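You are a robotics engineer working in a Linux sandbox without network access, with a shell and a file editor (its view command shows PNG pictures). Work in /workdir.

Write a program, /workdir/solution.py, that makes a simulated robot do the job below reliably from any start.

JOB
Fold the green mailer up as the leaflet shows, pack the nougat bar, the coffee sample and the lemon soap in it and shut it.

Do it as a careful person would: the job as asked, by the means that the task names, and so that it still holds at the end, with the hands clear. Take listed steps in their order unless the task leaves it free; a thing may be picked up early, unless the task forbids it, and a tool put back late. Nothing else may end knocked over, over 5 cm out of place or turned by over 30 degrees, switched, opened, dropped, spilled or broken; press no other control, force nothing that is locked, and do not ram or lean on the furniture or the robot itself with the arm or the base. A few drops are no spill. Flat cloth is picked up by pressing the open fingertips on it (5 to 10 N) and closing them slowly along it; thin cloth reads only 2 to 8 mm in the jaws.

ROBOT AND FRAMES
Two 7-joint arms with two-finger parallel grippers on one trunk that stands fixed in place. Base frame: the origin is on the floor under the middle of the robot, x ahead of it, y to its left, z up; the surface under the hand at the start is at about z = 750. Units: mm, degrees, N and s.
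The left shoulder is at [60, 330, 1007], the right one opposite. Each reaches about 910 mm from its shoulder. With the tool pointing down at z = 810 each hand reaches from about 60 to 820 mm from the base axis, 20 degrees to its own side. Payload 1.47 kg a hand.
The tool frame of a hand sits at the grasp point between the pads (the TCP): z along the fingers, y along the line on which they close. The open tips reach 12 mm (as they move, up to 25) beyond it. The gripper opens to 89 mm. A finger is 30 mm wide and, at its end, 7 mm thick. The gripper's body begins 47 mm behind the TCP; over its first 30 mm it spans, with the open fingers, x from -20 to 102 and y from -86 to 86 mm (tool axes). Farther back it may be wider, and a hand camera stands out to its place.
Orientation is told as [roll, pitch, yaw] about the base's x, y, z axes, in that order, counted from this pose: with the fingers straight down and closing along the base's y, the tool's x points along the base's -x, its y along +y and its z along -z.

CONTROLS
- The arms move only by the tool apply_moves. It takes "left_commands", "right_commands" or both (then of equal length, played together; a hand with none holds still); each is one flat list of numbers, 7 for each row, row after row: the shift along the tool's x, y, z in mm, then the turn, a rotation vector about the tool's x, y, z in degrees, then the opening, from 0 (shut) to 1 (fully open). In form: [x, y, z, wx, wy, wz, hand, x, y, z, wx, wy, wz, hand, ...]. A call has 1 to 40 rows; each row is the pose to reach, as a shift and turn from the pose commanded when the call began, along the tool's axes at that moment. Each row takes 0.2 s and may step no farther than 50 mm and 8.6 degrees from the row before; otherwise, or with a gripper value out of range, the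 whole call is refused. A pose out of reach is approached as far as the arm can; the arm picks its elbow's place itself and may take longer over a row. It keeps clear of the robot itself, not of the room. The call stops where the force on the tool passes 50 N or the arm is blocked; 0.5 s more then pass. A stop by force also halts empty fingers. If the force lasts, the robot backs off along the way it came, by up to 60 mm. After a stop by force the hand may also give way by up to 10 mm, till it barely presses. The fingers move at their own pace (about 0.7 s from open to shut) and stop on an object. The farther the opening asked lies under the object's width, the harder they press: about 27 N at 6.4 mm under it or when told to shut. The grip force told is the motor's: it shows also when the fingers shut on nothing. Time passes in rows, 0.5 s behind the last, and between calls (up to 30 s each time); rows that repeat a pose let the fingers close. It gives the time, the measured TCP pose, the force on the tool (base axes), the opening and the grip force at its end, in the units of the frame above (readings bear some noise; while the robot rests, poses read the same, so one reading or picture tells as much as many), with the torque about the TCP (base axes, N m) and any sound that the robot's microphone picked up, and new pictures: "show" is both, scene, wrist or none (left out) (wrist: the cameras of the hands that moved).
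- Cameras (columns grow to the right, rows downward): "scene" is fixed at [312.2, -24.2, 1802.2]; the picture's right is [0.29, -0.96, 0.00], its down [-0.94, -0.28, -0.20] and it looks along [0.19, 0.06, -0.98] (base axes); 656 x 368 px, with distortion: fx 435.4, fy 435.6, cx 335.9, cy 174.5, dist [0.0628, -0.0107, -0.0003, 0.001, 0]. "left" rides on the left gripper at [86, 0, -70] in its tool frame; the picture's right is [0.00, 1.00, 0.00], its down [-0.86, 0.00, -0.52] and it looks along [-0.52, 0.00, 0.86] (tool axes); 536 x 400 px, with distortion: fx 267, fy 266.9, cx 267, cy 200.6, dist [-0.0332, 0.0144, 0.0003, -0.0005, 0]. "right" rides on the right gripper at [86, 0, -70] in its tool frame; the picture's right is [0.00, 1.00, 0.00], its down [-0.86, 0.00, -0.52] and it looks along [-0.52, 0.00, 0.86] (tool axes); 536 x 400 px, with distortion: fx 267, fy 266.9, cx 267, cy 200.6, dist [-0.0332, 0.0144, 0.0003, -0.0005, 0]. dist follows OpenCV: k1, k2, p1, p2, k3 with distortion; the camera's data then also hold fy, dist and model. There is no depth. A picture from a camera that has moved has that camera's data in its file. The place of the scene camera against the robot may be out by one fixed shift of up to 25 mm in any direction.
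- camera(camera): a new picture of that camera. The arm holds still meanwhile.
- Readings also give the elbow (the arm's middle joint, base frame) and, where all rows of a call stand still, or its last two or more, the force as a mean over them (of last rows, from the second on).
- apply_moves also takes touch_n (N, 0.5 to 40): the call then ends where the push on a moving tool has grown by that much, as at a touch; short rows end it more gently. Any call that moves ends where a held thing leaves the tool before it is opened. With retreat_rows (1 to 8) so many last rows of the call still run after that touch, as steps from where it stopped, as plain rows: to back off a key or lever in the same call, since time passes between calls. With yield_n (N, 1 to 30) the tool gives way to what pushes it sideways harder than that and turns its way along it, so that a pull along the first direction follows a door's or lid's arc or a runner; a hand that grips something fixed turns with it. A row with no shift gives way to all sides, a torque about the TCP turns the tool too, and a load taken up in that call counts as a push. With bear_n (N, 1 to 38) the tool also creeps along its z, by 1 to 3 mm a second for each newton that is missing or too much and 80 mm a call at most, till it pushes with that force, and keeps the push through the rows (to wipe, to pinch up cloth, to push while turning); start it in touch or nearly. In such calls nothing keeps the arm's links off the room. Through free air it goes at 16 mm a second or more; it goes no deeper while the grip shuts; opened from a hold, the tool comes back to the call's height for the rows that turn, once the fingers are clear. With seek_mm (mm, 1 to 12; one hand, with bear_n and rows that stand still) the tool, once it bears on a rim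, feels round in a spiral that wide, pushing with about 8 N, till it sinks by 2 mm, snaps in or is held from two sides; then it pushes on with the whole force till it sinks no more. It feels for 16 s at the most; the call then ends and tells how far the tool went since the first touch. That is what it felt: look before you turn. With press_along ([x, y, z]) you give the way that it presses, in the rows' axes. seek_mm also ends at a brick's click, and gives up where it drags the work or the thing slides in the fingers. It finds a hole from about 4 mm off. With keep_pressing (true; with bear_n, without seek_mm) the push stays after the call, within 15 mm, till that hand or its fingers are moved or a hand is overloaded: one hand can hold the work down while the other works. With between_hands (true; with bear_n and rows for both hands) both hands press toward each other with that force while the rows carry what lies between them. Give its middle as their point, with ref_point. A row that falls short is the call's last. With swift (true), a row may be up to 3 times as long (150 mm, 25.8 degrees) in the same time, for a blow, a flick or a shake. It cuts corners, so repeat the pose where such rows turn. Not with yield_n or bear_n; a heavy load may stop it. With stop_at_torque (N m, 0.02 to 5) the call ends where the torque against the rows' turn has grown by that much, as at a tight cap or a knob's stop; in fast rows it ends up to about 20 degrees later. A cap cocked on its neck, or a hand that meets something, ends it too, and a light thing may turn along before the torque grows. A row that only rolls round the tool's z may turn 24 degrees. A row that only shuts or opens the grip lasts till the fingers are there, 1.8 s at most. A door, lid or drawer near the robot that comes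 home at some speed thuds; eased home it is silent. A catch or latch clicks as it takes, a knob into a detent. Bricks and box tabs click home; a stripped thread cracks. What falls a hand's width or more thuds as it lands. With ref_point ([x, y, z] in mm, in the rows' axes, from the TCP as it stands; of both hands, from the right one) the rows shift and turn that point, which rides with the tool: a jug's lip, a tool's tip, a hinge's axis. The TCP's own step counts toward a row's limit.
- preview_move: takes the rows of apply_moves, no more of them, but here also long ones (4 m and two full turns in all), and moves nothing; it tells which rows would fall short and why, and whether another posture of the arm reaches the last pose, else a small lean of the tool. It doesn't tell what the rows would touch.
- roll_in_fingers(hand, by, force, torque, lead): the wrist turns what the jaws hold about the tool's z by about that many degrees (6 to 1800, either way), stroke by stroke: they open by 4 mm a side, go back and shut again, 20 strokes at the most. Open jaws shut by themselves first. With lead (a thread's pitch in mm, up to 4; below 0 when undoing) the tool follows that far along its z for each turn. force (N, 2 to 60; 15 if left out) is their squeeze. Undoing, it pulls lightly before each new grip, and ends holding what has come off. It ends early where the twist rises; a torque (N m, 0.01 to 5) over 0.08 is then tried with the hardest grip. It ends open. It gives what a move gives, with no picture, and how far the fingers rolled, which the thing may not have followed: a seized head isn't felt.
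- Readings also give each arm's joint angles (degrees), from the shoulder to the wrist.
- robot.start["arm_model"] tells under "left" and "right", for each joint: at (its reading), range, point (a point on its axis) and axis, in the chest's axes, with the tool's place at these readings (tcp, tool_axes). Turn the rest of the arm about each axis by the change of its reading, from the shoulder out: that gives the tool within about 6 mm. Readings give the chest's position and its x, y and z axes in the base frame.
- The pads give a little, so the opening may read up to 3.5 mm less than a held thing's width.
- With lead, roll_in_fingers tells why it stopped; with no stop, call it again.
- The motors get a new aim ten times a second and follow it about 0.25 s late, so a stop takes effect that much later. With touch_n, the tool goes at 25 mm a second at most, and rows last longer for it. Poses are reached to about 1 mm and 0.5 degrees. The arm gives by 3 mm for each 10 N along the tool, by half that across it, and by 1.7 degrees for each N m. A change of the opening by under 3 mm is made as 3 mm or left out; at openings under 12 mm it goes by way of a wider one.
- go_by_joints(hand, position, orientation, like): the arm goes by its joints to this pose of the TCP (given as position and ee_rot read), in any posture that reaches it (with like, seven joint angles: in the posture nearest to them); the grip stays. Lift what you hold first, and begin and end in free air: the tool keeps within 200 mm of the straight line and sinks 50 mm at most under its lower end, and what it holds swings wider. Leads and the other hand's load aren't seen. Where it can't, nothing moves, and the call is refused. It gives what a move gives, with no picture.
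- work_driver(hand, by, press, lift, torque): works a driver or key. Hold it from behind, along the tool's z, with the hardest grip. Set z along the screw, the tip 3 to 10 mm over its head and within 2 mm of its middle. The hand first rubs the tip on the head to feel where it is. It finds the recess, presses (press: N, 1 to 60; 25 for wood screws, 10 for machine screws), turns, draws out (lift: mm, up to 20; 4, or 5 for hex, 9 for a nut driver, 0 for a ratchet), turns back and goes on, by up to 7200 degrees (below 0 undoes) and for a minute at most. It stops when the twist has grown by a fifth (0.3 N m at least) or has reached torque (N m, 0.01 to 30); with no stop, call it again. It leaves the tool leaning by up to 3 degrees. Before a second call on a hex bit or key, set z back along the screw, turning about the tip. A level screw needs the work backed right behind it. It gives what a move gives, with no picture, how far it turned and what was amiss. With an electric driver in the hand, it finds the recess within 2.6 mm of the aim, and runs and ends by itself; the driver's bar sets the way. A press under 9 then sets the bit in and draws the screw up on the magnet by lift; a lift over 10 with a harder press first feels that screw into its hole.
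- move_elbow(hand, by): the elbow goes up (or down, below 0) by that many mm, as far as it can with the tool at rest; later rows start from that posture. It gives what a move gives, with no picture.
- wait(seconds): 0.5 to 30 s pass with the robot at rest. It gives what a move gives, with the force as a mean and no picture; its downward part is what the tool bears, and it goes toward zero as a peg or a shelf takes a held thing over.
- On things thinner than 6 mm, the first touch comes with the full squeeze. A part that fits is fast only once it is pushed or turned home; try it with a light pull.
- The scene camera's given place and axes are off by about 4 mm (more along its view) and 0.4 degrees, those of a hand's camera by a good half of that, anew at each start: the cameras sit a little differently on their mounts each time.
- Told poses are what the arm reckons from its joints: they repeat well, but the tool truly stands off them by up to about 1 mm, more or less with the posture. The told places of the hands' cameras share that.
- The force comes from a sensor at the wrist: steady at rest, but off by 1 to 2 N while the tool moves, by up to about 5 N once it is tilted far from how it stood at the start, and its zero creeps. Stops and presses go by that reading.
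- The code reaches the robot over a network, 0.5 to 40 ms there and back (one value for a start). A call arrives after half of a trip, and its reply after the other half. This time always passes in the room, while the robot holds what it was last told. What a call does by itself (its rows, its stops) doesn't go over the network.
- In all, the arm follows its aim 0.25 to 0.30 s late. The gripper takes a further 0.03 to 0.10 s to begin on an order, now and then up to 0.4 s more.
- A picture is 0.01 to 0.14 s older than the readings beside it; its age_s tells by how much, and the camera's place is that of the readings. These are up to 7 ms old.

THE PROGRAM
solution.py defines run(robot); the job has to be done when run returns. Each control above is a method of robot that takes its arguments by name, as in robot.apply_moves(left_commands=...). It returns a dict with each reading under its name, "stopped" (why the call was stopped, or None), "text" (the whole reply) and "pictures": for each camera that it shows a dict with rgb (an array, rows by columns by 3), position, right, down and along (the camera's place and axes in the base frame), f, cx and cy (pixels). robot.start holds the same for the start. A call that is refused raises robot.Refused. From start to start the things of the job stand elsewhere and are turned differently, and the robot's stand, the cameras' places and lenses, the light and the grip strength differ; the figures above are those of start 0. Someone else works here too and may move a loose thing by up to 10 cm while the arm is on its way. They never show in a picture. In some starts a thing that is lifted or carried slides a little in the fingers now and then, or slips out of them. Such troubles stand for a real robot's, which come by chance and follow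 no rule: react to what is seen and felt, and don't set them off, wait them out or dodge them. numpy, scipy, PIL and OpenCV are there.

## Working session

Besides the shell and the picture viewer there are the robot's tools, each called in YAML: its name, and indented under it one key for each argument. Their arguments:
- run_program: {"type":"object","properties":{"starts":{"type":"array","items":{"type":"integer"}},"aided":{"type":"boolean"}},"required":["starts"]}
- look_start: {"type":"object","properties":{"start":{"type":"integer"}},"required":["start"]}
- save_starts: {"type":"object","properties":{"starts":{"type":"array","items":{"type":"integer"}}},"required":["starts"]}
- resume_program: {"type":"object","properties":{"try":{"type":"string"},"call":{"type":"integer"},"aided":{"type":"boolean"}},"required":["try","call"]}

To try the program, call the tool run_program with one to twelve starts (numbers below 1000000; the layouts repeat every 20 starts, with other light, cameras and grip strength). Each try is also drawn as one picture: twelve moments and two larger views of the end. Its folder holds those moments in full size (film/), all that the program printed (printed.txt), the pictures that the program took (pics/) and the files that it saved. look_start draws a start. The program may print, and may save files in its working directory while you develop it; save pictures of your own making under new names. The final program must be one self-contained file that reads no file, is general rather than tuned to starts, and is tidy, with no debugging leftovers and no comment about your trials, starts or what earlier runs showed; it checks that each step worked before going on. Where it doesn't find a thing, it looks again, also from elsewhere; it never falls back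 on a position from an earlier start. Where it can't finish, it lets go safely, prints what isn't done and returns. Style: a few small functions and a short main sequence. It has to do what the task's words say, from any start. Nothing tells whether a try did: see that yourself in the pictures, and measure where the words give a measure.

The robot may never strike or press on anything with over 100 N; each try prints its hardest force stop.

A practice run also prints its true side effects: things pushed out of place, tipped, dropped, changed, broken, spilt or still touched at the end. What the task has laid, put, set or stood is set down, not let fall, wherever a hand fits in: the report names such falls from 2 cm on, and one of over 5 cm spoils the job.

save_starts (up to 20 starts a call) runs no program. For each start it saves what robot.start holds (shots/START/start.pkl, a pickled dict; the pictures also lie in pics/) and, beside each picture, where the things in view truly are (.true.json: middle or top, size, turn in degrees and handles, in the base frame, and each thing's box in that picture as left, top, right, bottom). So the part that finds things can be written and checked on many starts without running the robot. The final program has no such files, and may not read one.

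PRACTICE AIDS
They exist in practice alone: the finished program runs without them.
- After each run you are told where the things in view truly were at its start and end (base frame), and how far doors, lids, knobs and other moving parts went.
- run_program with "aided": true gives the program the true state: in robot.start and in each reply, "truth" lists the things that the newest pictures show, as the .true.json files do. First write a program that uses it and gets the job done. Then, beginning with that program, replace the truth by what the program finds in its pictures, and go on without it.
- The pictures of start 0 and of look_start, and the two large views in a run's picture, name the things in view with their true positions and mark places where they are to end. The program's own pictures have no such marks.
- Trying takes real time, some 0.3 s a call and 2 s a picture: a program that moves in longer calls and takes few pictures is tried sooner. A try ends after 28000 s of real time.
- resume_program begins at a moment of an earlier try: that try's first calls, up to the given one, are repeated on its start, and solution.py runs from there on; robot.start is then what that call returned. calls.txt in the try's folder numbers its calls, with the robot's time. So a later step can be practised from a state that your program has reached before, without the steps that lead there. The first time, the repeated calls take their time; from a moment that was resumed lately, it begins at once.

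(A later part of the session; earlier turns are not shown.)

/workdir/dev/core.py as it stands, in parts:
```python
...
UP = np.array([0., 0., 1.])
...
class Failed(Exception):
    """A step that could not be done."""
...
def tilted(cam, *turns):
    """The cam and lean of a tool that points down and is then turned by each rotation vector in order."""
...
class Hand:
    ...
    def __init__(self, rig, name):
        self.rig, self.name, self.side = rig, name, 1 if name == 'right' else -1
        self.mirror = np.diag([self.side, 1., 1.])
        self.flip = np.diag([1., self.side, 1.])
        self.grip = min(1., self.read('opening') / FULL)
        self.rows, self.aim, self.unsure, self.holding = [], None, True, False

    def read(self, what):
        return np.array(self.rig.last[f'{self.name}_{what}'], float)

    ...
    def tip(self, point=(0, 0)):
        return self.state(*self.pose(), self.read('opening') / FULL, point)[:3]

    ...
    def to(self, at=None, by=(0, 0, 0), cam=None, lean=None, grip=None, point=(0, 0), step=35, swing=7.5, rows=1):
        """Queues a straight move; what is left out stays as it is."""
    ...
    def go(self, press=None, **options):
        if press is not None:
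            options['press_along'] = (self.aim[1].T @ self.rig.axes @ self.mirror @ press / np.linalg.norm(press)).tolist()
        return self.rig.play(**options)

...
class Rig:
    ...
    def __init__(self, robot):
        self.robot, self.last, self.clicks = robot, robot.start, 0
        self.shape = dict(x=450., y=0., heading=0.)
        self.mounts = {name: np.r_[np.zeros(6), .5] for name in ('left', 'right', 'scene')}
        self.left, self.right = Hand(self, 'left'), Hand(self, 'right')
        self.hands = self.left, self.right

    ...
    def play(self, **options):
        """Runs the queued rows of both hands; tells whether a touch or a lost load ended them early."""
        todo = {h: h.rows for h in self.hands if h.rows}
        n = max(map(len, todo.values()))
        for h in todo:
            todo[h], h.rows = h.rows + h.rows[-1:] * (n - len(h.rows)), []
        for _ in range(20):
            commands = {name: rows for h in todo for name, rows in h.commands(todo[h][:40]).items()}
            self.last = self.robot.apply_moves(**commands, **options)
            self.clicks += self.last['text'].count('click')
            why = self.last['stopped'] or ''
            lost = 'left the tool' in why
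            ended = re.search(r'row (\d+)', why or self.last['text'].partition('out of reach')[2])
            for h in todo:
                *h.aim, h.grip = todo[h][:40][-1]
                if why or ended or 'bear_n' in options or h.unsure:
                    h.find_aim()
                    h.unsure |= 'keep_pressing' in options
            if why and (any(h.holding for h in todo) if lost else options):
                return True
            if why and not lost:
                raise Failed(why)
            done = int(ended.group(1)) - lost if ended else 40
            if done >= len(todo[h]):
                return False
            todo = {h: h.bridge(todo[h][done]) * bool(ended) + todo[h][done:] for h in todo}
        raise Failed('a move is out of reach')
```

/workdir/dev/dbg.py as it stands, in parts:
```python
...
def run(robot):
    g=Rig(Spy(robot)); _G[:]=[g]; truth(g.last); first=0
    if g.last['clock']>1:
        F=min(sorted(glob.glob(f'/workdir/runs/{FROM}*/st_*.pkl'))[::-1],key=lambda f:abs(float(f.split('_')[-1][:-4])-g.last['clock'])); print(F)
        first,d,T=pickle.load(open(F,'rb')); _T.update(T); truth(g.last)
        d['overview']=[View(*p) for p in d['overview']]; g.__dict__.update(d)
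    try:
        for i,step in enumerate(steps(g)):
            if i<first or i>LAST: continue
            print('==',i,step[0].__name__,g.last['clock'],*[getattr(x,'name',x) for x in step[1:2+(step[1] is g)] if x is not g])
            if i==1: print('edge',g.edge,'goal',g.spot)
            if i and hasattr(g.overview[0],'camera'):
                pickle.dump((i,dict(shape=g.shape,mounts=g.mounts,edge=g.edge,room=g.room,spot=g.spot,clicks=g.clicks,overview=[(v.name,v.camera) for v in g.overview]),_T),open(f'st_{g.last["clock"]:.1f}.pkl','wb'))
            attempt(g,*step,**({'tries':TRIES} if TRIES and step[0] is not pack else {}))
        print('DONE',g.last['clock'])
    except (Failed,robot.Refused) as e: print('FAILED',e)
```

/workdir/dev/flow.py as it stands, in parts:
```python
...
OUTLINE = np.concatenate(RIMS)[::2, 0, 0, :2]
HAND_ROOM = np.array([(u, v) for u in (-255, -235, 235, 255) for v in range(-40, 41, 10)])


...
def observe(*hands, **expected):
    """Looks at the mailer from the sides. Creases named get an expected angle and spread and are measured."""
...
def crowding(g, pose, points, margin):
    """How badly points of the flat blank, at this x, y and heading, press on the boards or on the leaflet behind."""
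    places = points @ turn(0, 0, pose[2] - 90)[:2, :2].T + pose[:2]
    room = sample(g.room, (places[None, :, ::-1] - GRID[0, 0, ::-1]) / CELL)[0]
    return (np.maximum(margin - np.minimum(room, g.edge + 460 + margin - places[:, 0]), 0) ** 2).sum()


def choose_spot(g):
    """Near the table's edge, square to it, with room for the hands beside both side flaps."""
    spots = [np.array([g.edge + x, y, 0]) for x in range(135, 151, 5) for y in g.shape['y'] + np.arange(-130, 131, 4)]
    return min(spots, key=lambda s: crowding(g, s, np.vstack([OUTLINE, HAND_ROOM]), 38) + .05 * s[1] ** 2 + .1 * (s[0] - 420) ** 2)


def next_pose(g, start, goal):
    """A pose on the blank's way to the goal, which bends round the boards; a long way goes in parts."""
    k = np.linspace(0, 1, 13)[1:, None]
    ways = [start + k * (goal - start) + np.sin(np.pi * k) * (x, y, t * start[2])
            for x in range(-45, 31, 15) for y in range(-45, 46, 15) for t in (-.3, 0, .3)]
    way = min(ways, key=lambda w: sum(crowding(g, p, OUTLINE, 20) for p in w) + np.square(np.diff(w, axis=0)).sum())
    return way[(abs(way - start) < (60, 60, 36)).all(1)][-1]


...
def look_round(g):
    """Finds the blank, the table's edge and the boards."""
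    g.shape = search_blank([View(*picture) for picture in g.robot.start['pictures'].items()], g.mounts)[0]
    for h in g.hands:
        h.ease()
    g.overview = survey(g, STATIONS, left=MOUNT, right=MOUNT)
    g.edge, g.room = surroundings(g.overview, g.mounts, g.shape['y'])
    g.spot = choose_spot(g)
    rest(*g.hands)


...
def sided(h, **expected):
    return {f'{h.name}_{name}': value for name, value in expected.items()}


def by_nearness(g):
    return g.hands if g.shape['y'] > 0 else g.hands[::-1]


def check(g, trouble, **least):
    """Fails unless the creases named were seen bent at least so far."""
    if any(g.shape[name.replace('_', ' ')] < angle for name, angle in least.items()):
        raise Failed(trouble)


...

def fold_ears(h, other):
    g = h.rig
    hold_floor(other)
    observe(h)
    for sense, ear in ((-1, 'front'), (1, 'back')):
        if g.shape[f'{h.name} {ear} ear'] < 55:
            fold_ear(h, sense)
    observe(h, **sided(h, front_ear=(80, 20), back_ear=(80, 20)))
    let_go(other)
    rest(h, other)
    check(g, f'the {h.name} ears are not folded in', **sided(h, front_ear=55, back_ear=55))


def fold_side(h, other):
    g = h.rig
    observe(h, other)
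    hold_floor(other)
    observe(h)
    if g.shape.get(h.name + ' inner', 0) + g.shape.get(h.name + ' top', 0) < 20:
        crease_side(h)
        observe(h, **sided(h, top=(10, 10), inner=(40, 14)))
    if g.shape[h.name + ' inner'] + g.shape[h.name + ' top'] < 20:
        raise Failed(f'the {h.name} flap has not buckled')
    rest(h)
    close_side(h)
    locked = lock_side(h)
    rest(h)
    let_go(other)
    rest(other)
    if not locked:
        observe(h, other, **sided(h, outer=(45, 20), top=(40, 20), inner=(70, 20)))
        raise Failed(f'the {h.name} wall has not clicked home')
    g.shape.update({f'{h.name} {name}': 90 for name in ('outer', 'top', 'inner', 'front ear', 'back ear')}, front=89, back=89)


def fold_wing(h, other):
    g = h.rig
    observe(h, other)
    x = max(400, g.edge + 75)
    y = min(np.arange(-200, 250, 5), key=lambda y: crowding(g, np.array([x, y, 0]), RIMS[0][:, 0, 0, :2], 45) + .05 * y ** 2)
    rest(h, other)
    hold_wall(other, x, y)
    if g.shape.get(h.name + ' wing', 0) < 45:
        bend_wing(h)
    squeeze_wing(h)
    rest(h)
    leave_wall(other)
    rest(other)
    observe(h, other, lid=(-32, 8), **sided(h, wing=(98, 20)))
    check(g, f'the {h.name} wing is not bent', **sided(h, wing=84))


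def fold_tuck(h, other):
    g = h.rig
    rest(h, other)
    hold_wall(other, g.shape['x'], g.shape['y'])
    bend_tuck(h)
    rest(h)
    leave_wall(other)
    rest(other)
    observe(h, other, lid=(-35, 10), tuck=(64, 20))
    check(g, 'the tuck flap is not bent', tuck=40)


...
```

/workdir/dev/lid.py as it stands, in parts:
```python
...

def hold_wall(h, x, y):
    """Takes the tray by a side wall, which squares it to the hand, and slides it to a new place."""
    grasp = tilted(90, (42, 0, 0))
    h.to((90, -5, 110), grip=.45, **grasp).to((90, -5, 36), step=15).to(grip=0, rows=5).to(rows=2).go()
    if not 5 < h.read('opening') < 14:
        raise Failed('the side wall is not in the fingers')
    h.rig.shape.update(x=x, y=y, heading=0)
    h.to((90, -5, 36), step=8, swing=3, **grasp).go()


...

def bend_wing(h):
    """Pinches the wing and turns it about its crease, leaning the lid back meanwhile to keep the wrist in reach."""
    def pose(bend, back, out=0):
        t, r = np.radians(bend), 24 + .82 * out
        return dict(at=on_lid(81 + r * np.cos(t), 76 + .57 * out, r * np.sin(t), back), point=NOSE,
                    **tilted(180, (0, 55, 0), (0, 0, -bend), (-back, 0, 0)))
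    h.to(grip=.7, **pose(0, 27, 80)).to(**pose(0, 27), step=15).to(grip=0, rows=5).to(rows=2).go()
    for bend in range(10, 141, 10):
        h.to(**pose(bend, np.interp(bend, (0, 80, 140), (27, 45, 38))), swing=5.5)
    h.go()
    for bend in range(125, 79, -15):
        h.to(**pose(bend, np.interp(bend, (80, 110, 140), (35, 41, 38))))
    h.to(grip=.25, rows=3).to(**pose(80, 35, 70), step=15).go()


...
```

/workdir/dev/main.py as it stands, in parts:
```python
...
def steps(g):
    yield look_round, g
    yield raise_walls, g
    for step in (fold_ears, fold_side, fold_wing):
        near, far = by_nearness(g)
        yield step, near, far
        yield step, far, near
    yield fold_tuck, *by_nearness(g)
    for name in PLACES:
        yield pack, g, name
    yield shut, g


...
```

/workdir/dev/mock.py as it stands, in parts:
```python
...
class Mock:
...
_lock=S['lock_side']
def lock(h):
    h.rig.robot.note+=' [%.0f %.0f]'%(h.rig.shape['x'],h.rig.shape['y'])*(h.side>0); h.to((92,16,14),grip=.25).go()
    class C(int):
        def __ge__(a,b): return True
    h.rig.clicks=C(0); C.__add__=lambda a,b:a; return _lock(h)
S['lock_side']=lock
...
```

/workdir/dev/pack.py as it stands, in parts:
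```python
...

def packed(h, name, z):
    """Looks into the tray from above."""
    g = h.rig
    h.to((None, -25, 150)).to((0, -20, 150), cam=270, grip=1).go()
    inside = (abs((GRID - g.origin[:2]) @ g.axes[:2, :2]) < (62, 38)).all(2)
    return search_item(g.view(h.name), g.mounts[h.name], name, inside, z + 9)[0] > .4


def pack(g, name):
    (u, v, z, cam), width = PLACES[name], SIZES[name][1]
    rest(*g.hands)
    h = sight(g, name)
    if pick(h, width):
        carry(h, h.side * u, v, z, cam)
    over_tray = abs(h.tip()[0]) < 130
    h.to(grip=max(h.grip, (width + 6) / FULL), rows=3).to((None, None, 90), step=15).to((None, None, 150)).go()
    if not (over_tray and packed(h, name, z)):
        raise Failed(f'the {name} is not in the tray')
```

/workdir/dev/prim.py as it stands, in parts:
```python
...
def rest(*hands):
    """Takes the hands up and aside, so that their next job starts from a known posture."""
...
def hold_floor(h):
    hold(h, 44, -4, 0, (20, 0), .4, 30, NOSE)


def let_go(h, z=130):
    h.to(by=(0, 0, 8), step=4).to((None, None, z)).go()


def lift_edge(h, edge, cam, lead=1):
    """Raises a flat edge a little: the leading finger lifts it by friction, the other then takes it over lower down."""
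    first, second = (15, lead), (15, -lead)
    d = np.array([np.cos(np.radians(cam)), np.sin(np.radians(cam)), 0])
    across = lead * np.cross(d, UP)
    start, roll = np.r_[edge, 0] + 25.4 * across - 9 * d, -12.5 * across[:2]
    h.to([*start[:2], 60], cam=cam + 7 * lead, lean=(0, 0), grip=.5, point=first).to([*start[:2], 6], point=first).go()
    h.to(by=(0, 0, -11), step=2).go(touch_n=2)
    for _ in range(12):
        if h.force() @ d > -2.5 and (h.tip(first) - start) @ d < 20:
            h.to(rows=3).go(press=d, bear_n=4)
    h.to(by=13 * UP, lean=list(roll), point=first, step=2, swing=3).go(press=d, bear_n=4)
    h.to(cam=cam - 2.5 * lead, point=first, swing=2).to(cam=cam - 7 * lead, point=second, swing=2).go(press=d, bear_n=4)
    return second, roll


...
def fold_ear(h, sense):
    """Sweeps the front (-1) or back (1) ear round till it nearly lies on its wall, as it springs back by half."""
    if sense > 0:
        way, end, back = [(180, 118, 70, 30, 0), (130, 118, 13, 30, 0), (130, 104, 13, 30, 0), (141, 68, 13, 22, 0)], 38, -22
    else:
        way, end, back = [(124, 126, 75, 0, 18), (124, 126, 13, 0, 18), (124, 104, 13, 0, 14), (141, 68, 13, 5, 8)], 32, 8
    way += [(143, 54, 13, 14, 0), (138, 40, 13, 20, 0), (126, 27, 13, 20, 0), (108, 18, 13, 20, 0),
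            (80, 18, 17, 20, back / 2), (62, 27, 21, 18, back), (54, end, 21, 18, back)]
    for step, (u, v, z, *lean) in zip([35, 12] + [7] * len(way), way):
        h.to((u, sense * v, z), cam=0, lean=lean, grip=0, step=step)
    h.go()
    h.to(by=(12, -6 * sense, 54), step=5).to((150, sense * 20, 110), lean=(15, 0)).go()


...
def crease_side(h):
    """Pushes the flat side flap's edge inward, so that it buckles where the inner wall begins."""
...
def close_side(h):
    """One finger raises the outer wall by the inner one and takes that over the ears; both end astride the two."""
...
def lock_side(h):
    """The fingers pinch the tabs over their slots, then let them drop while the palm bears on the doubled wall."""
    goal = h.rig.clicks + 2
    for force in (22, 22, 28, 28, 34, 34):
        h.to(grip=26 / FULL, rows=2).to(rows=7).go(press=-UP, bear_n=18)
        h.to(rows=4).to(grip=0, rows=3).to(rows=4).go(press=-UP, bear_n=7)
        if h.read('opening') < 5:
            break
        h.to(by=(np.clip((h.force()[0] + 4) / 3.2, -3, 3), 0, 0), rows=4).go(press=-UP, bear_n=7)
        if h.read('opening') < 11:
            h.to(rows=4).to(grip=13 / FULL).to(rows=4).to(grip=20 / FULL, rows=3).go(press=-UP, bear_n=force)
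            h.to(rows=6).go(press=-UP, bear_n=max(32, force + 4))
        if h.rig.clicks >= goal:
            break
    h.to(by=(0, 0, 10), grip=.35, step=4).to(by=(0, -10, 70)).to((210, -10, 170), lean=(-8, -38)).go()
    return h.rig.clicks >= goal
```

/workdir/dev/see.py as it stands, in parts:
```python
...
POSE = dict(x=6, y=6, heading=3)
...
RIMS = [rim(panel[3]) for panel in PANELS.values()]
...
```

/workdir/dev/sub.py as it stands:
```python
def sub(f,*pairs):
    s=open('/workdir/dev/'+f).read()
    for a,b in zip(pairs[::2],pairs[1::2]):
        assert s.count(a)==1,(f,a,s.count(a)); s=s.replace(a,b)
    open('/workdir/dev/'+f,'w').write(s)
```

```bash
cd /workdir/dev
python3 - <<'E'
from sub import sub
sub('prim.py',"""    h.to(by=13 * UP, lean=list(roll), point=first, step=2, swing=3).go(press=d, bear_n=4)
    h.to(cam=cam - 2.5 * lead, point=first, swing=2).to(cam=cam - 7 * lead, point=second, swing=2).go(press=d, bear_n=4)
""","""    h.to(rows=2).go(press=d, bear_n=6.5)
    h.to(by=13 * UP, lean=list(roll), point=first, step=3, swing=3).go(press=d, bear_n=6.5)
    h.to(cam=cam - 2.5 * lead, point=first, swing=2).to(cam=cam - 7 * lead, point=second, swing=2).go(press=d, bear_n=6.5)
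""",
"h.to(by=(12, -6 * sense, 54), step=5).to((150, sense * 20, 110), lean=(15, 0)).go()",
"h.to((56, sense * 8, 24), lean=(18, back / 3), step=7).to((68, sense * 5, 76), step=7).to((150, 0, 110), lean=(15, 0)).go()",
"    goal = h.rig.clicks + 2\n","","        if h.rig.clicks >= goal:\n","        if h.clicks >= 2:\n","    return h.rig.clicks >= goal\n","")
sub('core.py',"self.rows, self.aim, self.unsure, self.holding = [], None, True, False","self.rows, self.aim, self.unsure, self.holding, self.clicks = [], None, True, False, 0",
"self.robot, self.last, self.clicks = robot, robot.start, 0","self.robot, self.last = robot, robot.start",
"            self.clicks += self.last['text'].count('click')\n","","""            for h in todo:
                *h.aim""","""            for h in todo:
                h.clicks += self.last['text'].count('click')
                *h.aim""")
s=open('lid.py').read(); a=s.index('def hold_wall'); b=s.index('def bend_wing')
s=s[:a]+'''def hold_wall(h, spot, at=(90, -5, 36), grasp=tilted(90, (42, 0, 0))):
    """Takes the tray by a wall, which squares it to the hand, and slides it to a new place."""
    h.to((*at[:2], 110), grip=.45, **grasp).to(at, step=15).to(grip=0, rows=5).to(rows=2).go()
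    if not 1.5 < h.read('opening') < 14:
        raise Failed('the wall is not in the fingers')
    h.rig.shape.update(zip(POSE, spot))
    h.to(at, step=8, swing=3, **grasp).go()


def leave_wall(h):
    h.to(grip=.4, rows=3).to(by=(0, 0, 45), step=15).to((150, -10, 130), lean=(0, -20)).go()
    rest(h)


'''+s[b:]
open('lid.py','w').write(s)
s=open('flow.py').read(); a=s.index('def choose_spot'); b=s.index('def next_pose')
s=s[:a]+'''def choose_spot(g, depths, points):
    """A pose square to the table's edge and one of these depths from it: in easy reach, with room for these points."""
    spots = [np.array([g.edge + x, g.shape['y'] + y, 0]) for x in depths for y in range(-160, 161, 4)]
    return min(spots, key=lambda s: crowding(g, s, points, 38) + .05 * s[1] ** 2 + .1 * (s[0] - 430) ** 2)


'''+s[b:]
a=s.index('def fold_side'); b=s.index('def fold_wing')
s=s[:a]+'''def fold_side(h, other):
    g = h.rig
    flap = [f'{h.name} {name}' for name in ('outer', 'top', 'inner')]
    if h.clicks < 2:
        observe(h, other, **{name: (g.shape[name], 20) for name in flap if name in g.shape})
        hold_floor(other)
        observe(h)
        if sum(g.shape.get(name, 0) for name in flap) < 20:
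            crease_side(h)
            observe(h, **sided(h, top=(10, 10), inner=(40, 14)))
            check(g, f'the {h.name} flap has not buckled', **sided(h, inner=15))
        rest(h)
        g.shape.update(zip(flap, (45, 40, 70)))
        close_side(h)
        lock_side(h)
        rest(h)
        let_go(other)
        rest(other)
    if h.clicks < 2:
        raise Failed(f'the {h.name} wall has not clicked home')
    g.shape.update(dict.fromkeys([*flap, h.name + ' front ear', h.name + ' back ear', 'front', 'back'], 89.5))


'''+s[b:]
open('flow.py','w').write(s)
sub('flow.py',"    g.spot = choose_spot(g)\n","    g.spot = choose_spot(g, range(135, 151, 5), OUTLINE)\n",
"""def fold_ears(""",'''def make_room(g):
    """Slides the tray by its front wall to where the hands have room beside both side flaps."""
    h = by_nearness(g)[0]
    spot = choose_spot(g, range(135, 231, 5), np.vstack([OUTLINE[OUTLINE[:, 1] < 100], HAND_ROOM]))
    observe(*g.hands)
    hold_wall(h, spot, (35, -59, 33), dict(cam=0, lean=(0, 0)))
    leave_wall(h)
    observe(*g.hands)


def fold_ears(''',
"""    x = max(400, g.edge + 75)
    y = min(np.arange(-200, 250, 5), key=lambda y: crowding(g, np.array([x, y, 0]), RIMS[0][:, 0, 0, :2], 45) + .05 * y ** 2)
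    rest(h, other)
    hold_wall(other, x, y)
""","""    rest(h, other)
    hold_wall(other, choose_spot(g, [max(400 - g.edge, 75)], 1.1 * RIMS[0][:, 0, 0, :2]))
""","""    leave_wall(other)
    rest(other)
    observe(h, other, lid=(-32""","""    leave_wall(other)
    observe(h, other, lid=(-32""","""    leave_wall(other)
    rest(other)
    observe(h, other, lid=(-35""","""    leave_wall(other)
    observe(h, other, lid=(-35""","hold_wall(other, g.shape['x'], g.shape['y'])","hold_wall(other, (g.shape['x'], g.shape['y'], 0))")
sub('main.py',"    yield raise_walls, g\n","    yield raise_walls, g\n    yield make_room, g\n")
sub('pack.py',"""    over_tray = abs(h.tip()[0]) < 130
""","""    over_tray, held = abs(h.tip()[0]) < 130, h.read('finger_force') > 3.5
""","if not (over_tray and packed(h, name, z)):","if not (over_tray and likeness(h, name, z) > (.25 if held else .42)):",
'def packed(h, name, z):\n    """Looks into the tray from above."""','def likeness(h, name, z):\n    """Looks into the tray from above; tells how much like the item its content looks."""',"z + 9)[0] > .4","z + 9)[0]")
sub('dbg.py',"clicks=g.clicks,","")
sub('mock.py',"""    class C(int):
        def __ge__(a,b): return True
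    h.rig.clicks=C(0); C.__add__=lambda a,b:a; return _lock(h)""","    h.clicks=2; return _lock(h)")
E
./F; cd ..; N=12 VEL=999 python3 dev/mock.py $(seq 0 19) 2>&1 | cut -c1-100; dev/M
```

```text
== 0 calls 233 at 429 37 -35 [430 1] [400 1]
== 1 calls 233 at 402 -1 -0 [365 -1] [400 -1]
== 2 calls 233 at 397 13 1 [345 13] [400 1]
 67 leave_wall:621<make_room l {'back': -170}
 68 rest:423<leave_wall l {'back': -165}
== 3 calls 233 at 472 59 -5 [440 47] [400 -1]
== 4 calls 233 at 493 72 34 [440 33] [400 1]
== 5 calls 233 at 373 -45 17 [430 23] [400 -1]
 137 close_side:586<fold_side r {'board': 2}
== 6 calls 235 at 420 24 7 [430 -0] [400 -0]
== 7 calls 233 at 428 -50 -1 [440 -34] [400 2]
 137 close_side:586<fold_side l {'board': 4}
== 8 calls 234 at 415 30 14 [430 -14] [400 -2]
== 9 calls 233 at 446 31 20 [405 43] [400 -1]
== 10 calls 237 at 367 -90 -6 [410 -14] [400 2]
 117 close_side:586<fold_side r {'reach': 10, 'margin': 0}
== 11 calls 235 at 528 61 -11 [490 129] [430 1]
== 12 calls 237 at 515 155 20 [490 71] [430 -1]
== 13 calls 237 at 394 215 24 [365 183] [400 79]
 71 leave_wall:621<make_room l {'back': -165}
== 14 calls 233 at 477 41 20 [440 1] [400 1]
== 15 calls 245 at 402 -49 111 [340 3] [400 -1]
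 79 leave_wall:621<make_room r {'back': -166}
 80 rest:423<leave_wall r {'back': -164}
 124 close_side:586<fold_side l {'own': 28}
== 16 calls 233 at 387 19 5x [405 -1]x [400 -1]
== 17 calls 233 at 426 76 -20 [430 128] [400 -0]
 137 close_side:586<fold_side r {'board': 1}
== 18 calls 233 at 383 72 7 [375 24] [400 -0]
== 19 calls 233 at 432 8 6 [400 -8]x [400 0]
```

```bash
cd /workdir/dev; python3 - <<'E'
from sub import sub
s=open('flow.py').read(); a=s.index('def make_room'); b=s.index('def fold_ears'); s=s[:a]+s[b:]
open('flow.py','w').write(s)
sub('flow.py',"def fold_side(",'''def make_room(h, other):
    """Slides the tray by its front wall to where hand h has room beside its flap."""
    g = h.rig
    span = np.arange(-95 if other.clicks >= 2 else -205, 256, 10)
    spot = choose_spot(g, range(135, 231, 5), np.array([(h.side * u, v) for u in span for v in (-45, 0, 45)]), 30 * h.side)
    if np.linalg.norm(spot - [g.shape[k] for k in POSE]) > 15:
        hold_wall(h, spot, (35, -59, 33), dict(cam=0, lean=(0, 0)))
        h.to(grip=.4, rows=3).to(by=(0, 0, 60), step=15).go()
        observe(h, other)


def fold_side(''',"        hold_floor(other)\n        observe(h)\n        if sum","        make_room(h, other)\n        hold_floor(other)\n        observe(h)\n        if sum",
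"def choose_spot(g, depths, points):","def choose_spot(g, depths, points, y=0):","g.shape['y'] + y, 0]) for x in depths for y in range","g.shape['y'] + shift, 0]) for x in depths for shift in range",".05 * s[1] ** 2",".05 * (s[1] - y) ** 2",
"HAND_ROOM = np.array([(u, v) for u in (-255, -235, 235, 255) for v in range(-40, 41, 10)])\n","")
sub('main.py',"    yield make_room, g\n","")
sub('mock.py',"%(h.rig.shape['x'],h.rig.shape['y'])*(h.side>0)","%(h.rig.shape['x'],h.rig.shape['y'])+h.name[0]")
E
./F; cd ..; N=12 VEL=999 python3 dev/mock.py $(seq 0 19) 2>&1 | cut -c1-100; sed -i 's/        near, far = by_nearness(g)\n        yield/XX/' dev/main.py;  dev/M
```

```text
== 0 calls 235 at 429 37 -35 [430 -31]l [430 29]r [400 1]
== 1 calls 235 at 402 -1 -0 [375 35]r [420 -49]l [400 -1]
== 2 calls 235 at 397 13 1 [360 -11]lxxx [395 85]r [400 1]
 122 make_room:856<fold_side r {'arms': 41}
 140 close_side:586<fold_side r {'arms': 38, 'margin': 0}
 144 lock_side:602<lock r {'arms': 45}
== 3 calls 235 at 472 59 -5 [440 15]l [440 67]r [400 -1]
 140 close_side:586<fold_side r {'arms': 44, 'margin': 1}
== 4 calls 235 at 493 72 34 [440 -7]l [440 45]r [400 1]
== 5 calls 235 at 373 -45 17 [430 31]r [430 -29]l [400 -1]
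== 6 calls 237 at 420 24 7 [430 32]r [430 -28]l [400 -0]
== 7 calls 235 at 428 -50 -1 [435 10]r [430 -42]l [400 2]
== 8 calls 236 at 415 30 14 [430 30]r [430 -30]l [400 -2]
== 9 calls 231 at 446 31 20 [405 15]l [415 59]r [400 -1]
 136 close_side:586<fold_side r {'arms': 45, 'margin': 0}
== 10 calls 239 at 367 -90 -6 [430 -30]l [430 30]r [400 2]
== 11 calls 237 at 528 61 -11 [490 93]l [490 145]r [430 1]
== 12 calls 239 at 515 155 20 [490 15]l [490 63]r [430 -1]
== 13 calls 239 at 394 215 24 [370 143]l [370 191]r [400 79]
== 14 calls 235 at 477 41 20 [440 -31]l [440 29]r [400 1]
== 15 calls 247 at 402 -49 111 [360 19]r [425 -57]l [400 -1]
== 16 calls 235 at 387 19 5 [430 23]r [430 -29]l [400 -1]
== 17 calls 235 at 426 76 -20 [430 76]l [435 124]r [400 -0]
 111 close_side:586<fold_side l {'reach': 3, 'margin': 0}
 139 close_side:586<fold_side r {'board': 0}
== 18 calls 235 at 383 72 7 [380 -12]lxx [380 48]r [400 -0]
== 19 calls 235 at 432 8 6 [430 -32]l [430 28]r [400 0]
```

```bash
cd /workdir/dev; cp main.py /tmp/main.bak; python3 - <<'E'
from sub import sub
sub('main.py',"near, far = by_nearness(g)","far, near = by_nearness(g) if step is fold_side else by_nearness(g)[::-1]")
E
./F; cd ..; N=12 VEL=999 python3 dev/mock.py $(seq 0 19) 2>&1 | cut -c1-100; cp /tmp/main.bak dev/main.py
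```

```text
== 0 calls 235 at 429 37 -35 [430 29]r [430 -31]l [400 1]
== 1 calls 235 at 402 -1 -0 [375 -17]l [430 99]r [400 -1]
 121 hold_wall:617<make_room r {'gap': 1}
 122 make_room:856<fold_side r {'arms': 20, 'gap': 1}
 123 observe:708<make_room lr {'arms': 41}
== 2 calls 235 at 397 13 1x [360 41]r [425 -39]l [400 1]
 111 close_side:586<fold_side r {'arms': 44, 'margin': 1}
== 3 calls 235 at 472 59 -5 [440 67]r [440 -29]l [400 -1]
 111 close_side:586<fold_side r {'arms': 44, 'margin': 1}
== 4 calls 235 at 493 72 34 [440 45]r [440 -31]l [400 1]
== 5 calls 235 at 373 -45 17 [430 -29]l [430 31]r [400 -1]
== 6 calls 237 at 420 24 7 [430 -28]l [430 32]r [400 -0]
== 7 calls 235 at 428 -50 -1 [430 -42]l [430 30]r [400 2]
== 8 calls 236 at 415 30 14 [430 -30]l [430 30]r [400 -2]
== 9 calls 235 at 446 31 20 [415 59]r [430 -29]l [400 -1]
 111 close_side:586<fold_side r {'arms': 45, 'margin': 0}
== 10 calls 239 at 367 -90 -6 [430 22]r [430 -30]l [400 2]
== 11 calls 237 at 528 61 -11 [490 145]r [490 -3]l [430 1]
 121 hold_wall:617<make_room l {'gap': 1}
 122 make_room:856<fold_side l {'arms': 18, 'gap': 3}
 123 observe:708<make_room lr {'arms': 32}
== 12 calls 235 at 515 155 20 [490 71]r [490 -29]l [430 -1]
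== 13 calls 239 at 394 215 24 [370 191]r [400 59]l [400 79]
 125 hold_wall:617<make_room l {'gap': 3}
 126 make_room:856<fold_side l {'arms': 13, 'gap': 2}
 127 observe:708<make_room lr {'arms': 34}
== 14 calls 235 at 477 41 20 [440 29]r [440 -31]l [400 1]
== 15 calls 247 at 402 -49 111 [360 -29]l [435 51]r [400 -1]
== 16 calls 235 at 387 19 5 [430 -29]l [430 31]r [400 -1]
== 17 calls 235 at 426 76 -20 [435 124]r [430 -28]l [400 -0]
 110 close_side:586<fold_side r {'board': 0}
 121 hold_wall:617<make_room l {'gap': 1}
 122 make_room:856<fold_side l {'arms': 19, 'gap': 0}
 123 observe:708<make_room lr {'arms': 31}
== 18 calls 235 at 383 72 7x [380 48]r [430 -24]l [400 -0]
== 19 calls 235 at 432 8 6 [430 28]r [430 -32]l [400 0]
```

```bash
cd /workdir/dev; python3 - <<'E'
from sub import sub
sub('main.py',"        yield step, near, far\n        yield step, far, near\n","        yield step, far, near\n        yield step, near, far\n")
sub('flow.py',"        hold_wall(h, spot, (35","        rest(other)\n        hold_wall(h, spot, (35")
E
./F; cd ..; N=12 VEL=999 python3 dev/mock.py $(seq 0 19) 2>&1 | cut -c1-100 | grep -B1 "^ "; dev/M
```

```text
== 1 calls 237 at 402 -1 -0 [375 -17]lxxx [430 99]r [400 -1]
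 142 close_side:586<fold_side r {'arms': 36, 'margin': 0}
 143 lock:86<fold_side r {'arms': 45, 'margin': 3}
 144 lock_side:592<lock r {'arms': 45, 'margin': 3}
== 2 calls 237 at 397 13 1x [360 41]r [425 -39]l [400 1]
 112 close_side:586<fold_side r {'arms': 44, 'margin': 1}
== 3 calls 237 at 472 59 -5 [440 67]r [440 -29]l [400 -1]
 112 close_side:586<fold_side r {'arms': 44, 'margin': 1}
--
== 9 calls 237 at 446 31 20 [415 59]r [430 -29]l [400 -1]
 112 close_side:586<fold_side r {'arms': 44, 'margin': 0}
--
== 17 calls 237 at 426 76 -20 [435 124]r [430 -28]l [400 -0]
 111 close_side:586<fold_side r {'board': 0}
== 18 calls 237 at 383 72 7x [380 48]r [430 -24]l [400 -0]
 112 close_side:586<fold_side r {'arms': 44, 'margin': 0}
```

run_program:
  starts: [13,15,2,3]
  aided: true

```text
start 13: the program ran to its end; ended at 914 s after 373 calls; force stops 0; side effects: none; picture: runs/078_start13/film.png
truly, at the start (base frame, mm): green mailer middle [397.0, 216.0, 751.0], turned -66.0 degrees; nougat bar middle [567.0, 599.0, 767.0], turned 162.0 degrees; green mailer inside top [400.0, 217.0, 753.0], turned -66.0 degrees; coffee sample middle [479.0, -133.0, 767.0], turned 122.0 degrees; lemon soap middle [405.0, -188.0, 767.0], turned 131.0 degrees; green mailer left back ear middle [429.0, 357.0, 751.0], turned to 0.0 degrees (shut 90.0, open 0.0); green mailer left lid wing middle [515.0, 382.0, 751.0], turned to 0.0 degrees (shut 90.0, open 0.0); green mailer left inner wall middle [321.0, 386.0, 751.0], turned to 0.0 degrees (shut 90.0, open 0.0); green mailer left wall top middle [334.0, 357.0, 751.0], turned to 0.0 degrees (shut 90.0, open 0.0); green mailer left outer wall middle [347.0, 328.0, 751.0], turned to -0.0 degrees (shut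 90.0, open 0.0); left sample board middle [567.0, 599.0, 754.0], turned 159.0 degrees; green mailer back wall middle [477.0, 252.0, 751.0], turned to -0.0 degrees (shut 90.0, open 0.0); green mailer right inner wall middle [473.0, 45.0, 751.0], turned to 0.0 degrees (shut 90.0, open 0.0); green mailer lid middle [556.0, 287.0, 751.0], turned to -0.0 degrees (shut 90.0, open 0.0); green mailer right wall top middle [460.0, 74.0, 751.0], turned to 0.0 degrees (shut 90.0, open 0.0); green mailer left front ear middle [270.0, 286.0, 751.0], turned to -0.0 degrees (shut 90.0, open 0.0)
truly, at the end (base frame, mm): green mailer middle [401.0, 79.0, 751.0], turned -90.0 degrees; nougat bar middle [567.0, 599.0, 767.0], turned 162.0 degrees; green mailer inside top [405.0, 79.0, 753.0], turned -90.0 degrees; coffee sample middle [479.0, -133.0, 767.0], turned 122.0 degrees; lemon soap middle [405.0, -188.0, 767.0], turned 131.0 degrees; green mailer left lid wing middle [487.0, 158.0, 866.0], turned to 99.0 degrees (shut 90.0, open 0.0); green mailer left wall top middle [401.0, 170.0, 810.0], turned to 85.9 degrees (shut 90.0, open 0.0); green mailer tuck flap middle [533.0, 79.0, 913.0], turned to 66.4 degrees (shut 90.0, open 0.0); green mailer left outer wall middle [401.0, 173.0, 781.0], turned to 89.5 degrees (shut 90.0, open 0.0); green mailer left inner wall middle [401.0, 166.0, 781.0], turned to 93.3 degrees (shut 90.0, open 0.0); green mailer lid middle [501.0, 79.0, 850.0], turned to -45.7 degrees (shut 90.0, open 0.0); right sample board middle [443.0, -160.0, 754.0], turned 126.0 degrees; green mailer right lid wing middle [487.0, 0.0, 866.0], turned to 98.4 degrees (shut 90.0, open 0.0); green mailer back wall middle [460.0, 79.0, 781.0], turned to 89.9 degrees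 (shut 90.0, open 0.0); green mailer right wall top middle [401.0, -11.0, 810.0], turned to 80.5 degrees (shut 90.0, open 0.0); green mailer front wall middle [342.0, 79.0, 780.0], turned to 89.8 degrees (shut 90.0, open 0.0)
truly, parts that move: green mailer left back ear turns from 90 (shut) to 0 (open) degrees: 0 at the start, -77.6 to 155.4 on the way, 89.5 at the end; green mailer left lid wing turns from 90 (shut) to 0 (open) degrees: 0 at the start, 0 to 165.4 on the way, 99 at the end; green mailer left inner wall turns from 90 (shut) to 0 (open) degrees: 0 at the start, 0 to 136.1 on the way, 93.3 at the end; green mailer left wall top turns from 90 (shut) to 0 (open) degrees: 0 at the start, 0 to 91 on the way, 85.9 at the end; green mailer left outer wall turns from 90 (shut) to 0 (open) degrees: -0 at the start, -0 to 90.6 on the way, 89.5 at the end; green mailer back wall turns from 90 (shut) to 0 (open) degrees: -0 at the start, -0 to 162.8 on the way, 89.9 at the end; green mailer right inner wall turns from 90 (shut) to 0 (open) degrees: 0 at the start, 0 to 123.5 on the way, 98.7 at the end; green mailer lid turns from 90 (shut) to 0 (open) degrees: -0 at the start, -86 to 7.6 on the way, -45.7 at the end

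start 15: the program ran to its end; ended at 953 s after 378 calls; force stops 1, the hardest at 50 N; side effects: none; picture: runs/078_start15/film.png
truly, at the start (base frame, mm): green mailer middle [402.0, -50.0, 751.0], turned 20.0 degrees; nougat bar middle [509.0, 295.0, 767.0], turned -108.0 degrees; green mailer inside top [400.0, -46.0, 753.0], turned 20.0 degrees; coffee sample middle [440.0, -307.0, 767.0], turned -155.0 degrees; lemon soap middle [485.0, -388.0, 767.0], turned -146.0 degrees; green mailer right back ear middle [480.0, 72.0, 751.0], turned to 0.0 degrees (shut 90.0, open 0.0); green mailer right lid wing middle [437.0, 151.0, 751.0], turned to 0.0 degrees (shut 90.0, open 0.0); green mailer back wall middle [371.0, 33.0, 751.0], turned to -0.0 degrees (shut 90.0, open 0.0); green mailer lid middle [341.0, 114.0, 751.0], turned to -0.0 degrees (shut 90.0, open 0.0); green mailer right outer wall middle [517.0, -7.0, 751.0], turned to -0.0 degrees (shut 90.0, open 0.0); green mailer right wall top middle [547.0, 4.0, 751.0], turned to 0.0 degrees (shut 90.0, open 0.0); green mailer right inner wall middle [577.0, 15.0, 751.0], turned to 0.0 degrees (shut 90.0, open 0.0); green mailer tuck flap middle [312.0, 191.0, 751.0], turned to -0.0 degrees (shut 90.0, open 0.0); left sample board middle [509.0, 295.0, 754.0], turned -111.0 degrees; green mailer right front ear middle [541.0, -91.0, 751.0], turned to -0.0 degrees (shut 90.0, open 0.0); right sample board middle [462.0, -347.0, 754.0], turned -151.0 degrees
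truly, at the end (base frame, mm): green mailer middle [400.0, 2.0, 751.0], turned -91.0 degrees; green mailer left wall top middle [401.0, 92.0, 810.0], turned to 88.1 degrees (shut 90.0, open 0.0); left sample board middle [509.0, 295.0, 754.0], turned -111.0 degrees; right sample board middle [462.0, -347.0, 754.0], turned -151.0 degrees; green mailer right wall top middle [399.0, -88.0, 809.0], turned to 90.9 degrees (shut 90.0, open 0.0); green mailer left outer wall middle [401.0, 95.0, 781.0], turned to 89.5 degrees (shut 90.0, open 0.0); green mailer left lid wing middle [400.0, 80.0, 788.0], turned to 99.7 degrees (shut 90.0, open 0.0); green mailer right outer wall middle [399.0, -92.0, 781.0], turned to 89.5 degrees (shut 90.0, open 0.0); green mailer left inner wall middle [401.0, 88.0, 781.0], turned to 91.2 degrees (shut 90.0, open 0.0); green mailer right lid wing middle [399.0, -77.0, 788.0], turned to 98.7 degrees (shut 90.0, open 0.0); green mailer right inner wall middle [399.0, -85.0, 781.0], turned to 88.4 degrees (shut 90.0, open 0.0); green mailer lid middle [401.0, 2.0, 809.0], turned to 89.3 degrees (shut 90.0, open 0.0); green mailer back wall middle [459.0, 1.0, 781.0], turned to 91.2 degrees (shut 90.0, open 0.0); green mailer tuck flap middle [344.0, 2.0, 783.0], turned to 90.2 degrees (shut 90.0, open 0.0); green mailer front wall middle [341.0, 2.0, 780.0], turned to 89.2 degrees (shut 90.0, open 0.0); mailer leaflet middle [748.0, 19.0, 883.0], turned -94.0 degrees
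truly, parts that move: green mailer right back ear turns from 90 (shut) to 0 (open) degrees: 0 at the start, -78 to 157.6 on the way, 89.5 at the end; green mailer right lid wing turns from 90 (shut) to 0 (open) degrees: 0 at the start, -0.4 to 165.2 on the way, 98.7 at the end; green mailer back wall turns from 90 (shut) to 0 (open) degrees: -0 at the start, -0 to 162.8 on the way, 91.2 at the end; green mailer lid turns from 90 (shut) to 0 (open) degrees: -0 at the start, -70.3 to 89.4 on the way, 89.3 at the end; green mailer right outer wall turns from 90 (shut) to 0 (open) degrees: -0 at the start, -0 to 90.2 on the way, 89.5 at the end; green mailer right wall top turns from 90 (shut) to 0 (open) degrees: 0 at the start, 0 to 98.3 on the way, 90.9 at the end; green mailer right inner wall turns from 90 (shut) to 0 (open) degrees: 0 at the start, 0 to 108.3 on the way, 88.4 at the end; green mailer tuck flap turns from 90 (shut) to 0 (open) degrees: -0 at the start, -2.2 to 116.4 on the way, 90.2 at the end

start 2: the program ran to its end; ended at 871 s after 343 calls; force stops 0; side effects: none; picture: runs/078_start2/film.png
truly, at the start (base frame, mm): green mailer middle [397.0, 13.0, 751.0], turned -89.0 degrees; nougat bar middle [477.0, 359.0, 767.0], turned -48.0 degrees; green mailer inside top [401.0, 13.0, 753.0], turned -89.0 degrees; coffee sample middle [454.0, -311.0, 767.0], turned -43.0 degrees; lemon soap middle [512.0, -239.0, 767.0], turned -34.0 degrees; green mailer left back ear middle [482.0, 131.0, 751.0], turned to 0.0 degrees (shut 90.0, open 0.0); green mailer left outer wall middle [395.0, 136.0, 751.0], turned to -0.0 degrees (shut 90.0, open 0.0); green mailer right inner wall middle [400.0, -173.0, 751.0], turned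 to 0.0 degrees (shut 90.0, open 0.0); green mailer left wall top middle [395.0, 168.0, 751.0], turned to 0.0 degrees (shut 90.0, open 0.0); right sample board middle [483.0, -276.0, 754.0], turned -39.0 degrees; green mailer right wall top middle [400.0, -142.0, 751.0], turned to 0.0 degrees (shut 90.0, open 0.0); green mailer left inner wall middle [394.0, 200.0, 751.0], turned to 0.0 degrees (shut 90.0, open 0.0); green mailer back wall middle [485.0, 15.0, 751.0], turned to -0.0 degrees (shut 90.0, open 0.0); green mailer right outer wall middle [399.0, -109.0, 751.0], turned to -0.0 degrees (shut 90.0, open 0.0); green mailer left lid wing middle [571.0, 119.0, 751.0], turned to 0.0 degrees (shut 90.0, open 0.0); green mailer left front ear middle [309.0, 128.0, 751.0], turned to -0.0 degrees (shut 90.0, open 0.0)
truly, at the end (base frame, mm): right sample board middle [482.0, -277.0, 754.0], turned -39.0 degrees; green mailer right wall top middle [403.0, -91.0, 810.0], turned to 84.5 degrees (shut 90.0, open 0.0); green mailer left wall top middle [403.0, 89.0, 810.0], turned to 86.3 degrees (shut 90.0, open 0.0); left sample board middle [478.0, 359.0, 754.0], turned -51.0 degrees; green mailer right outer wall middle [403.0, -94.0, 781.0], turned to 89.5 degrees (shut 90.0, open 0.0); green mailer left outer wall middle [403.0, 93.0, 781.0], turned to 89.5 degrees (shut 90.0, open 0.0); green mailer right lid wing middle [403.0, -80.0, 787.0], turned to 98.8 degrees (shut 90.0, open 0.0); green mailer right inner wall middle [403.0, -87.0, 782.0], turned to 94.8 degrees (shut 90.0, open 0.0); green mailer left inner wall middle [403.0, 86.0, 781.0], turned to 93.0 degrees (shut 90.0, open 0.0); green mailer left lid wing middle [402.0, 77.0, 788.0], turned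 to 100.6 degrees (shut 90.0, open 0.0); green mailer lid middle [403.0, -1.0, 809.0], turned to 89.8 degrees (shut 90.0, open 0.0); green mailer back wall middle [461.0, -1.0, 781.0], turned to 91.2 degrees (shut 90.0, open 0.0); green mailer tuck flap middle [347.0, -1.0, 782.0], turned to 89.8 degrees (shut 90.0, open 0.0); green mailer front wall middle [344.0, -1.0, 780.0], turned to 89.2 degrees (shut 90.0, open 0.0); mailer leaflet middle [778.0, 71.0, 883.0], turned -91.0 degrees
truly, parts that move: green mailer left back ear turns from 90 (shut) to 0 (open) degrees: 0 at the start, -78.2 to 156.3 on the way, 89.5 at the end; green mailer left outer wall turns from 90 (shut) to 0 (open) degrees: -0 at the start, -0 to 90.5 on the way, 89.5 at the end; green mailer right inner wall turns from 90 (shut) to 0 (open) degrees: 0 at the start, 0 to 136.3 on the way, 94.8 at the end; green mailer left wall top turns from 90 (shut) to 0 (open) degrees: 0 at the start, 0 to 89.4 on the way, 86.3 at the end; green mailer right wall top turns from 90 (shut) to 0 (open) degrees: 0 at the start, 0 to 90.1 on the way, 84.5 at the end; green mailer left inner wall turns from 90 (shut) to 0 (open) degrees: 0 at the start, 0 to 124.5 on the way, 93 at the end; green mailer back wall turns from 90 (shut) to 0 (open) degrees: -0 at the start, -0 to 162.8 on the way, 91.2 at the end; green mailer right outer wall turns from 90 (shut) to 0 (open) degrees: -0 at the start, -0 to 90.6 on the way, 89.5 at the end

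start 3: the program ran to its end; ended at 887 s after 346 calls; force stops 1, the hardest at 50 N; side effects: none; picture: runs/078_start3/film.png
truly, at the start (base frame, mm): green mailer middle [473.0, 60.0, 751.0], turned -96.0 degrees; nougat bar middle [563.0, 379.0, 767.0], turned -112.0 degrees; green mailer inside top [477.0, 60.0, 753.0], turned -96.0 degrees; coffee sample middle [548.0, -242.0, 767.0], turned -128.0 degrees; lemon soap middle [624.0, -293.0, 767.0], turned -119.0 degrees; green mailer right inner wall middle [455.0, -126.0, 751.0], turned to 0.0 degrees (shut 90.0, open 0.0); green mailer right wall top middle [458.0, -94.0, 751.0], turned to 0.0 degrees (shut 90.0, open 0.0); green mailer right outer wall middle [461.0, -62.0, 751.0], turned to -0.0 degrees (shut 90.0, open 0.0); green mailer right front ear middle [376.0, -47.0, 751.0], turned to -0.0 degrees (shut 90.0, open 0.0); green mailer right back ear middle [548.0, -64.0, 751.0], turned to 0.0 degrees (shut 90.0, open 0.0); green mailer left front ear middle [398.0, 184.0, 751.0], turned to -0.0 degrees (shut 90.0, open 0.0); green mailer front wall middle [386.0, 69.0, 751.0], turned to 0.0 degrees (shut 90.0, open 0.0); right sample board middle [585.0, -267.0, 754.0], turned -124.0 degrees; green mailer left outer wall middle [485.0, 182.0, 751.0], turned to -0.0 degrees (shut 90.0, open 0.0); green mailer right lid wing middle [638.0, -60.0, 751.0], turned to 0.0 degrees (shut 90.0, open 0.0); green mailer left wall top middle [488.0, 214.0, 751.0], turned to 0.0 degrees (shut 90.0, open 0.0)
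truly, at the end (base frame, mm): green mailer middle [401.0, -3.0, 751.0], turned -90.0 degrees; green mailer right wall top middle [401.0, -93.0, 810.0], turned to 86.1 degrees (shut 90.0, open 0.0); green mailer left wall top middle [401.0, 88.0, 810.0], turned to 83.3 degrees (shut 90.0, open 0.0); green mailer right outer wall middle [401.0, -96.0, 781.0], turned to 89.5 degrees (shut 90.0, open 0.0); green mailer left outer wall middle [401.0, 91.0, 781.0], turned to 89.6 degrees (shut 90.0, open 0.0); green mailer right lid wing middle [400.0, -81.0, 788.0], turned to 100.8 degrees (shut 90.0, open 0.0); green mailer right inner wall middle [401.0, -89.0, 781.0], turned to 93.2 degrees (shut 90.0, open 0.0); green mailer left lid wing middle [400.0, 76.0, 788.0], turned to 98.6 degrees (shut 90.0, open 0.0); green mailer left inner wall middle [401.0, 84.0, 782.0], turned to 96.0 degrees (shut 90.0, open 0.0); right sample board middle [586.0, -266.0, 754.0], turned -124.0 degrees; left sample board middle [563.0, 379.0, 754.0], turned -115.0 degrees; green mailer lid middle [401.0, -3.0, 809.0], turned to 88.9 degrees (shut 90.0, open 0.0); green mailer back wall middle [459.0, -3.0, 781.0], turned to 91.2 degrees (shut 90.0, open 0.0); green mailer tuck flap middle [344.0, -2.0, 784.0], turned to 90.7 degrees (shut 90.0, open 0.0); green mailer front wall middle [341.0, -2.0, 780.0], turned to 89.2 degrees (shut 90.0, open 0.0)
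truly, parts that move: green mailer right inner wall turns from 90 (shut) to 0 (open) degrees: 0 at the start, 0 to 123.9 on the way, 93.2 at the end; green mailer right wall top turns from 90 (shut) to 0 (open) degrees: 0 at the start, 0 to 90.7 on the way, 86.1 at the end; green mailer right outer wall turns from 90 (shut) to 0 (open) degrees: -0 at the start, -0.1 to 90.5 on the way, 89.5 at the end; green mailer right front ear turns from 90 (shut) to 0 (open) degrees: -0 at the start, -76.3 to 153.8 on the way, 89.5 at the end; green mailer right back ear turns from 90 (shut) to 0 (open) degrees: 0 at the start, -78.6 to 158.4 on the way, 89.5 at the end; green mailer left front ear turns from 90 (shut) to 0 (open) degrees: -0 at the start, -76.3 to 156.5 on the way, 89.5 at the end; green mailer front wall turns from 90 (shut) to 0 (open) degrees: 0 at the start, 0 to 162 on the way, 89.2 at the end; green mailer left outer wall turns from 90 (shut) to 0 (open) degrees: -0 at the start, -0 to 90.6 on the way, 89.6 at the end
```

```bash
cd /workdir; dev/R 078 200 10
```

```text
## 078_start13 == 8 fold_tuck 715.0 left edge 204.0 goal [354.         139.98288515   0.        ]
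fold_tuck: the tuck flap is not bent
fold_tuck: the tuck flap is not bent
fold_tuck: the tuck flap is not bent
fold_tuck: the tuck flap is not bent
FAILED the tuck flap is not bent
## 078_start15 == 12 shut 884.2 edge 204.0 goal [354.          -0.38886495   0.        ]
drag            115s  BOX 10 12 1 y22 t0 !!STOP:row 9 (right hand): the force on the tool passed its limit at 50 N (the readings are from after the 
DONE 953.2
## 078_start2 == 12 shut 801.2 edge 201.0 goal [351.          -1.42114511   0.        ]
DONE 871.4
## 078_start3 == 12 shut 816.2 edge 306.0 goal [441.          32.54246066   0.        ]
lock_side       473s  liw=127 BOX -4 0 1 y-0 t0 !!STOP:row 2 (right hand): the force on the tool passed its limit at 50 N (the readings are from after the 
DONE 887.2
```

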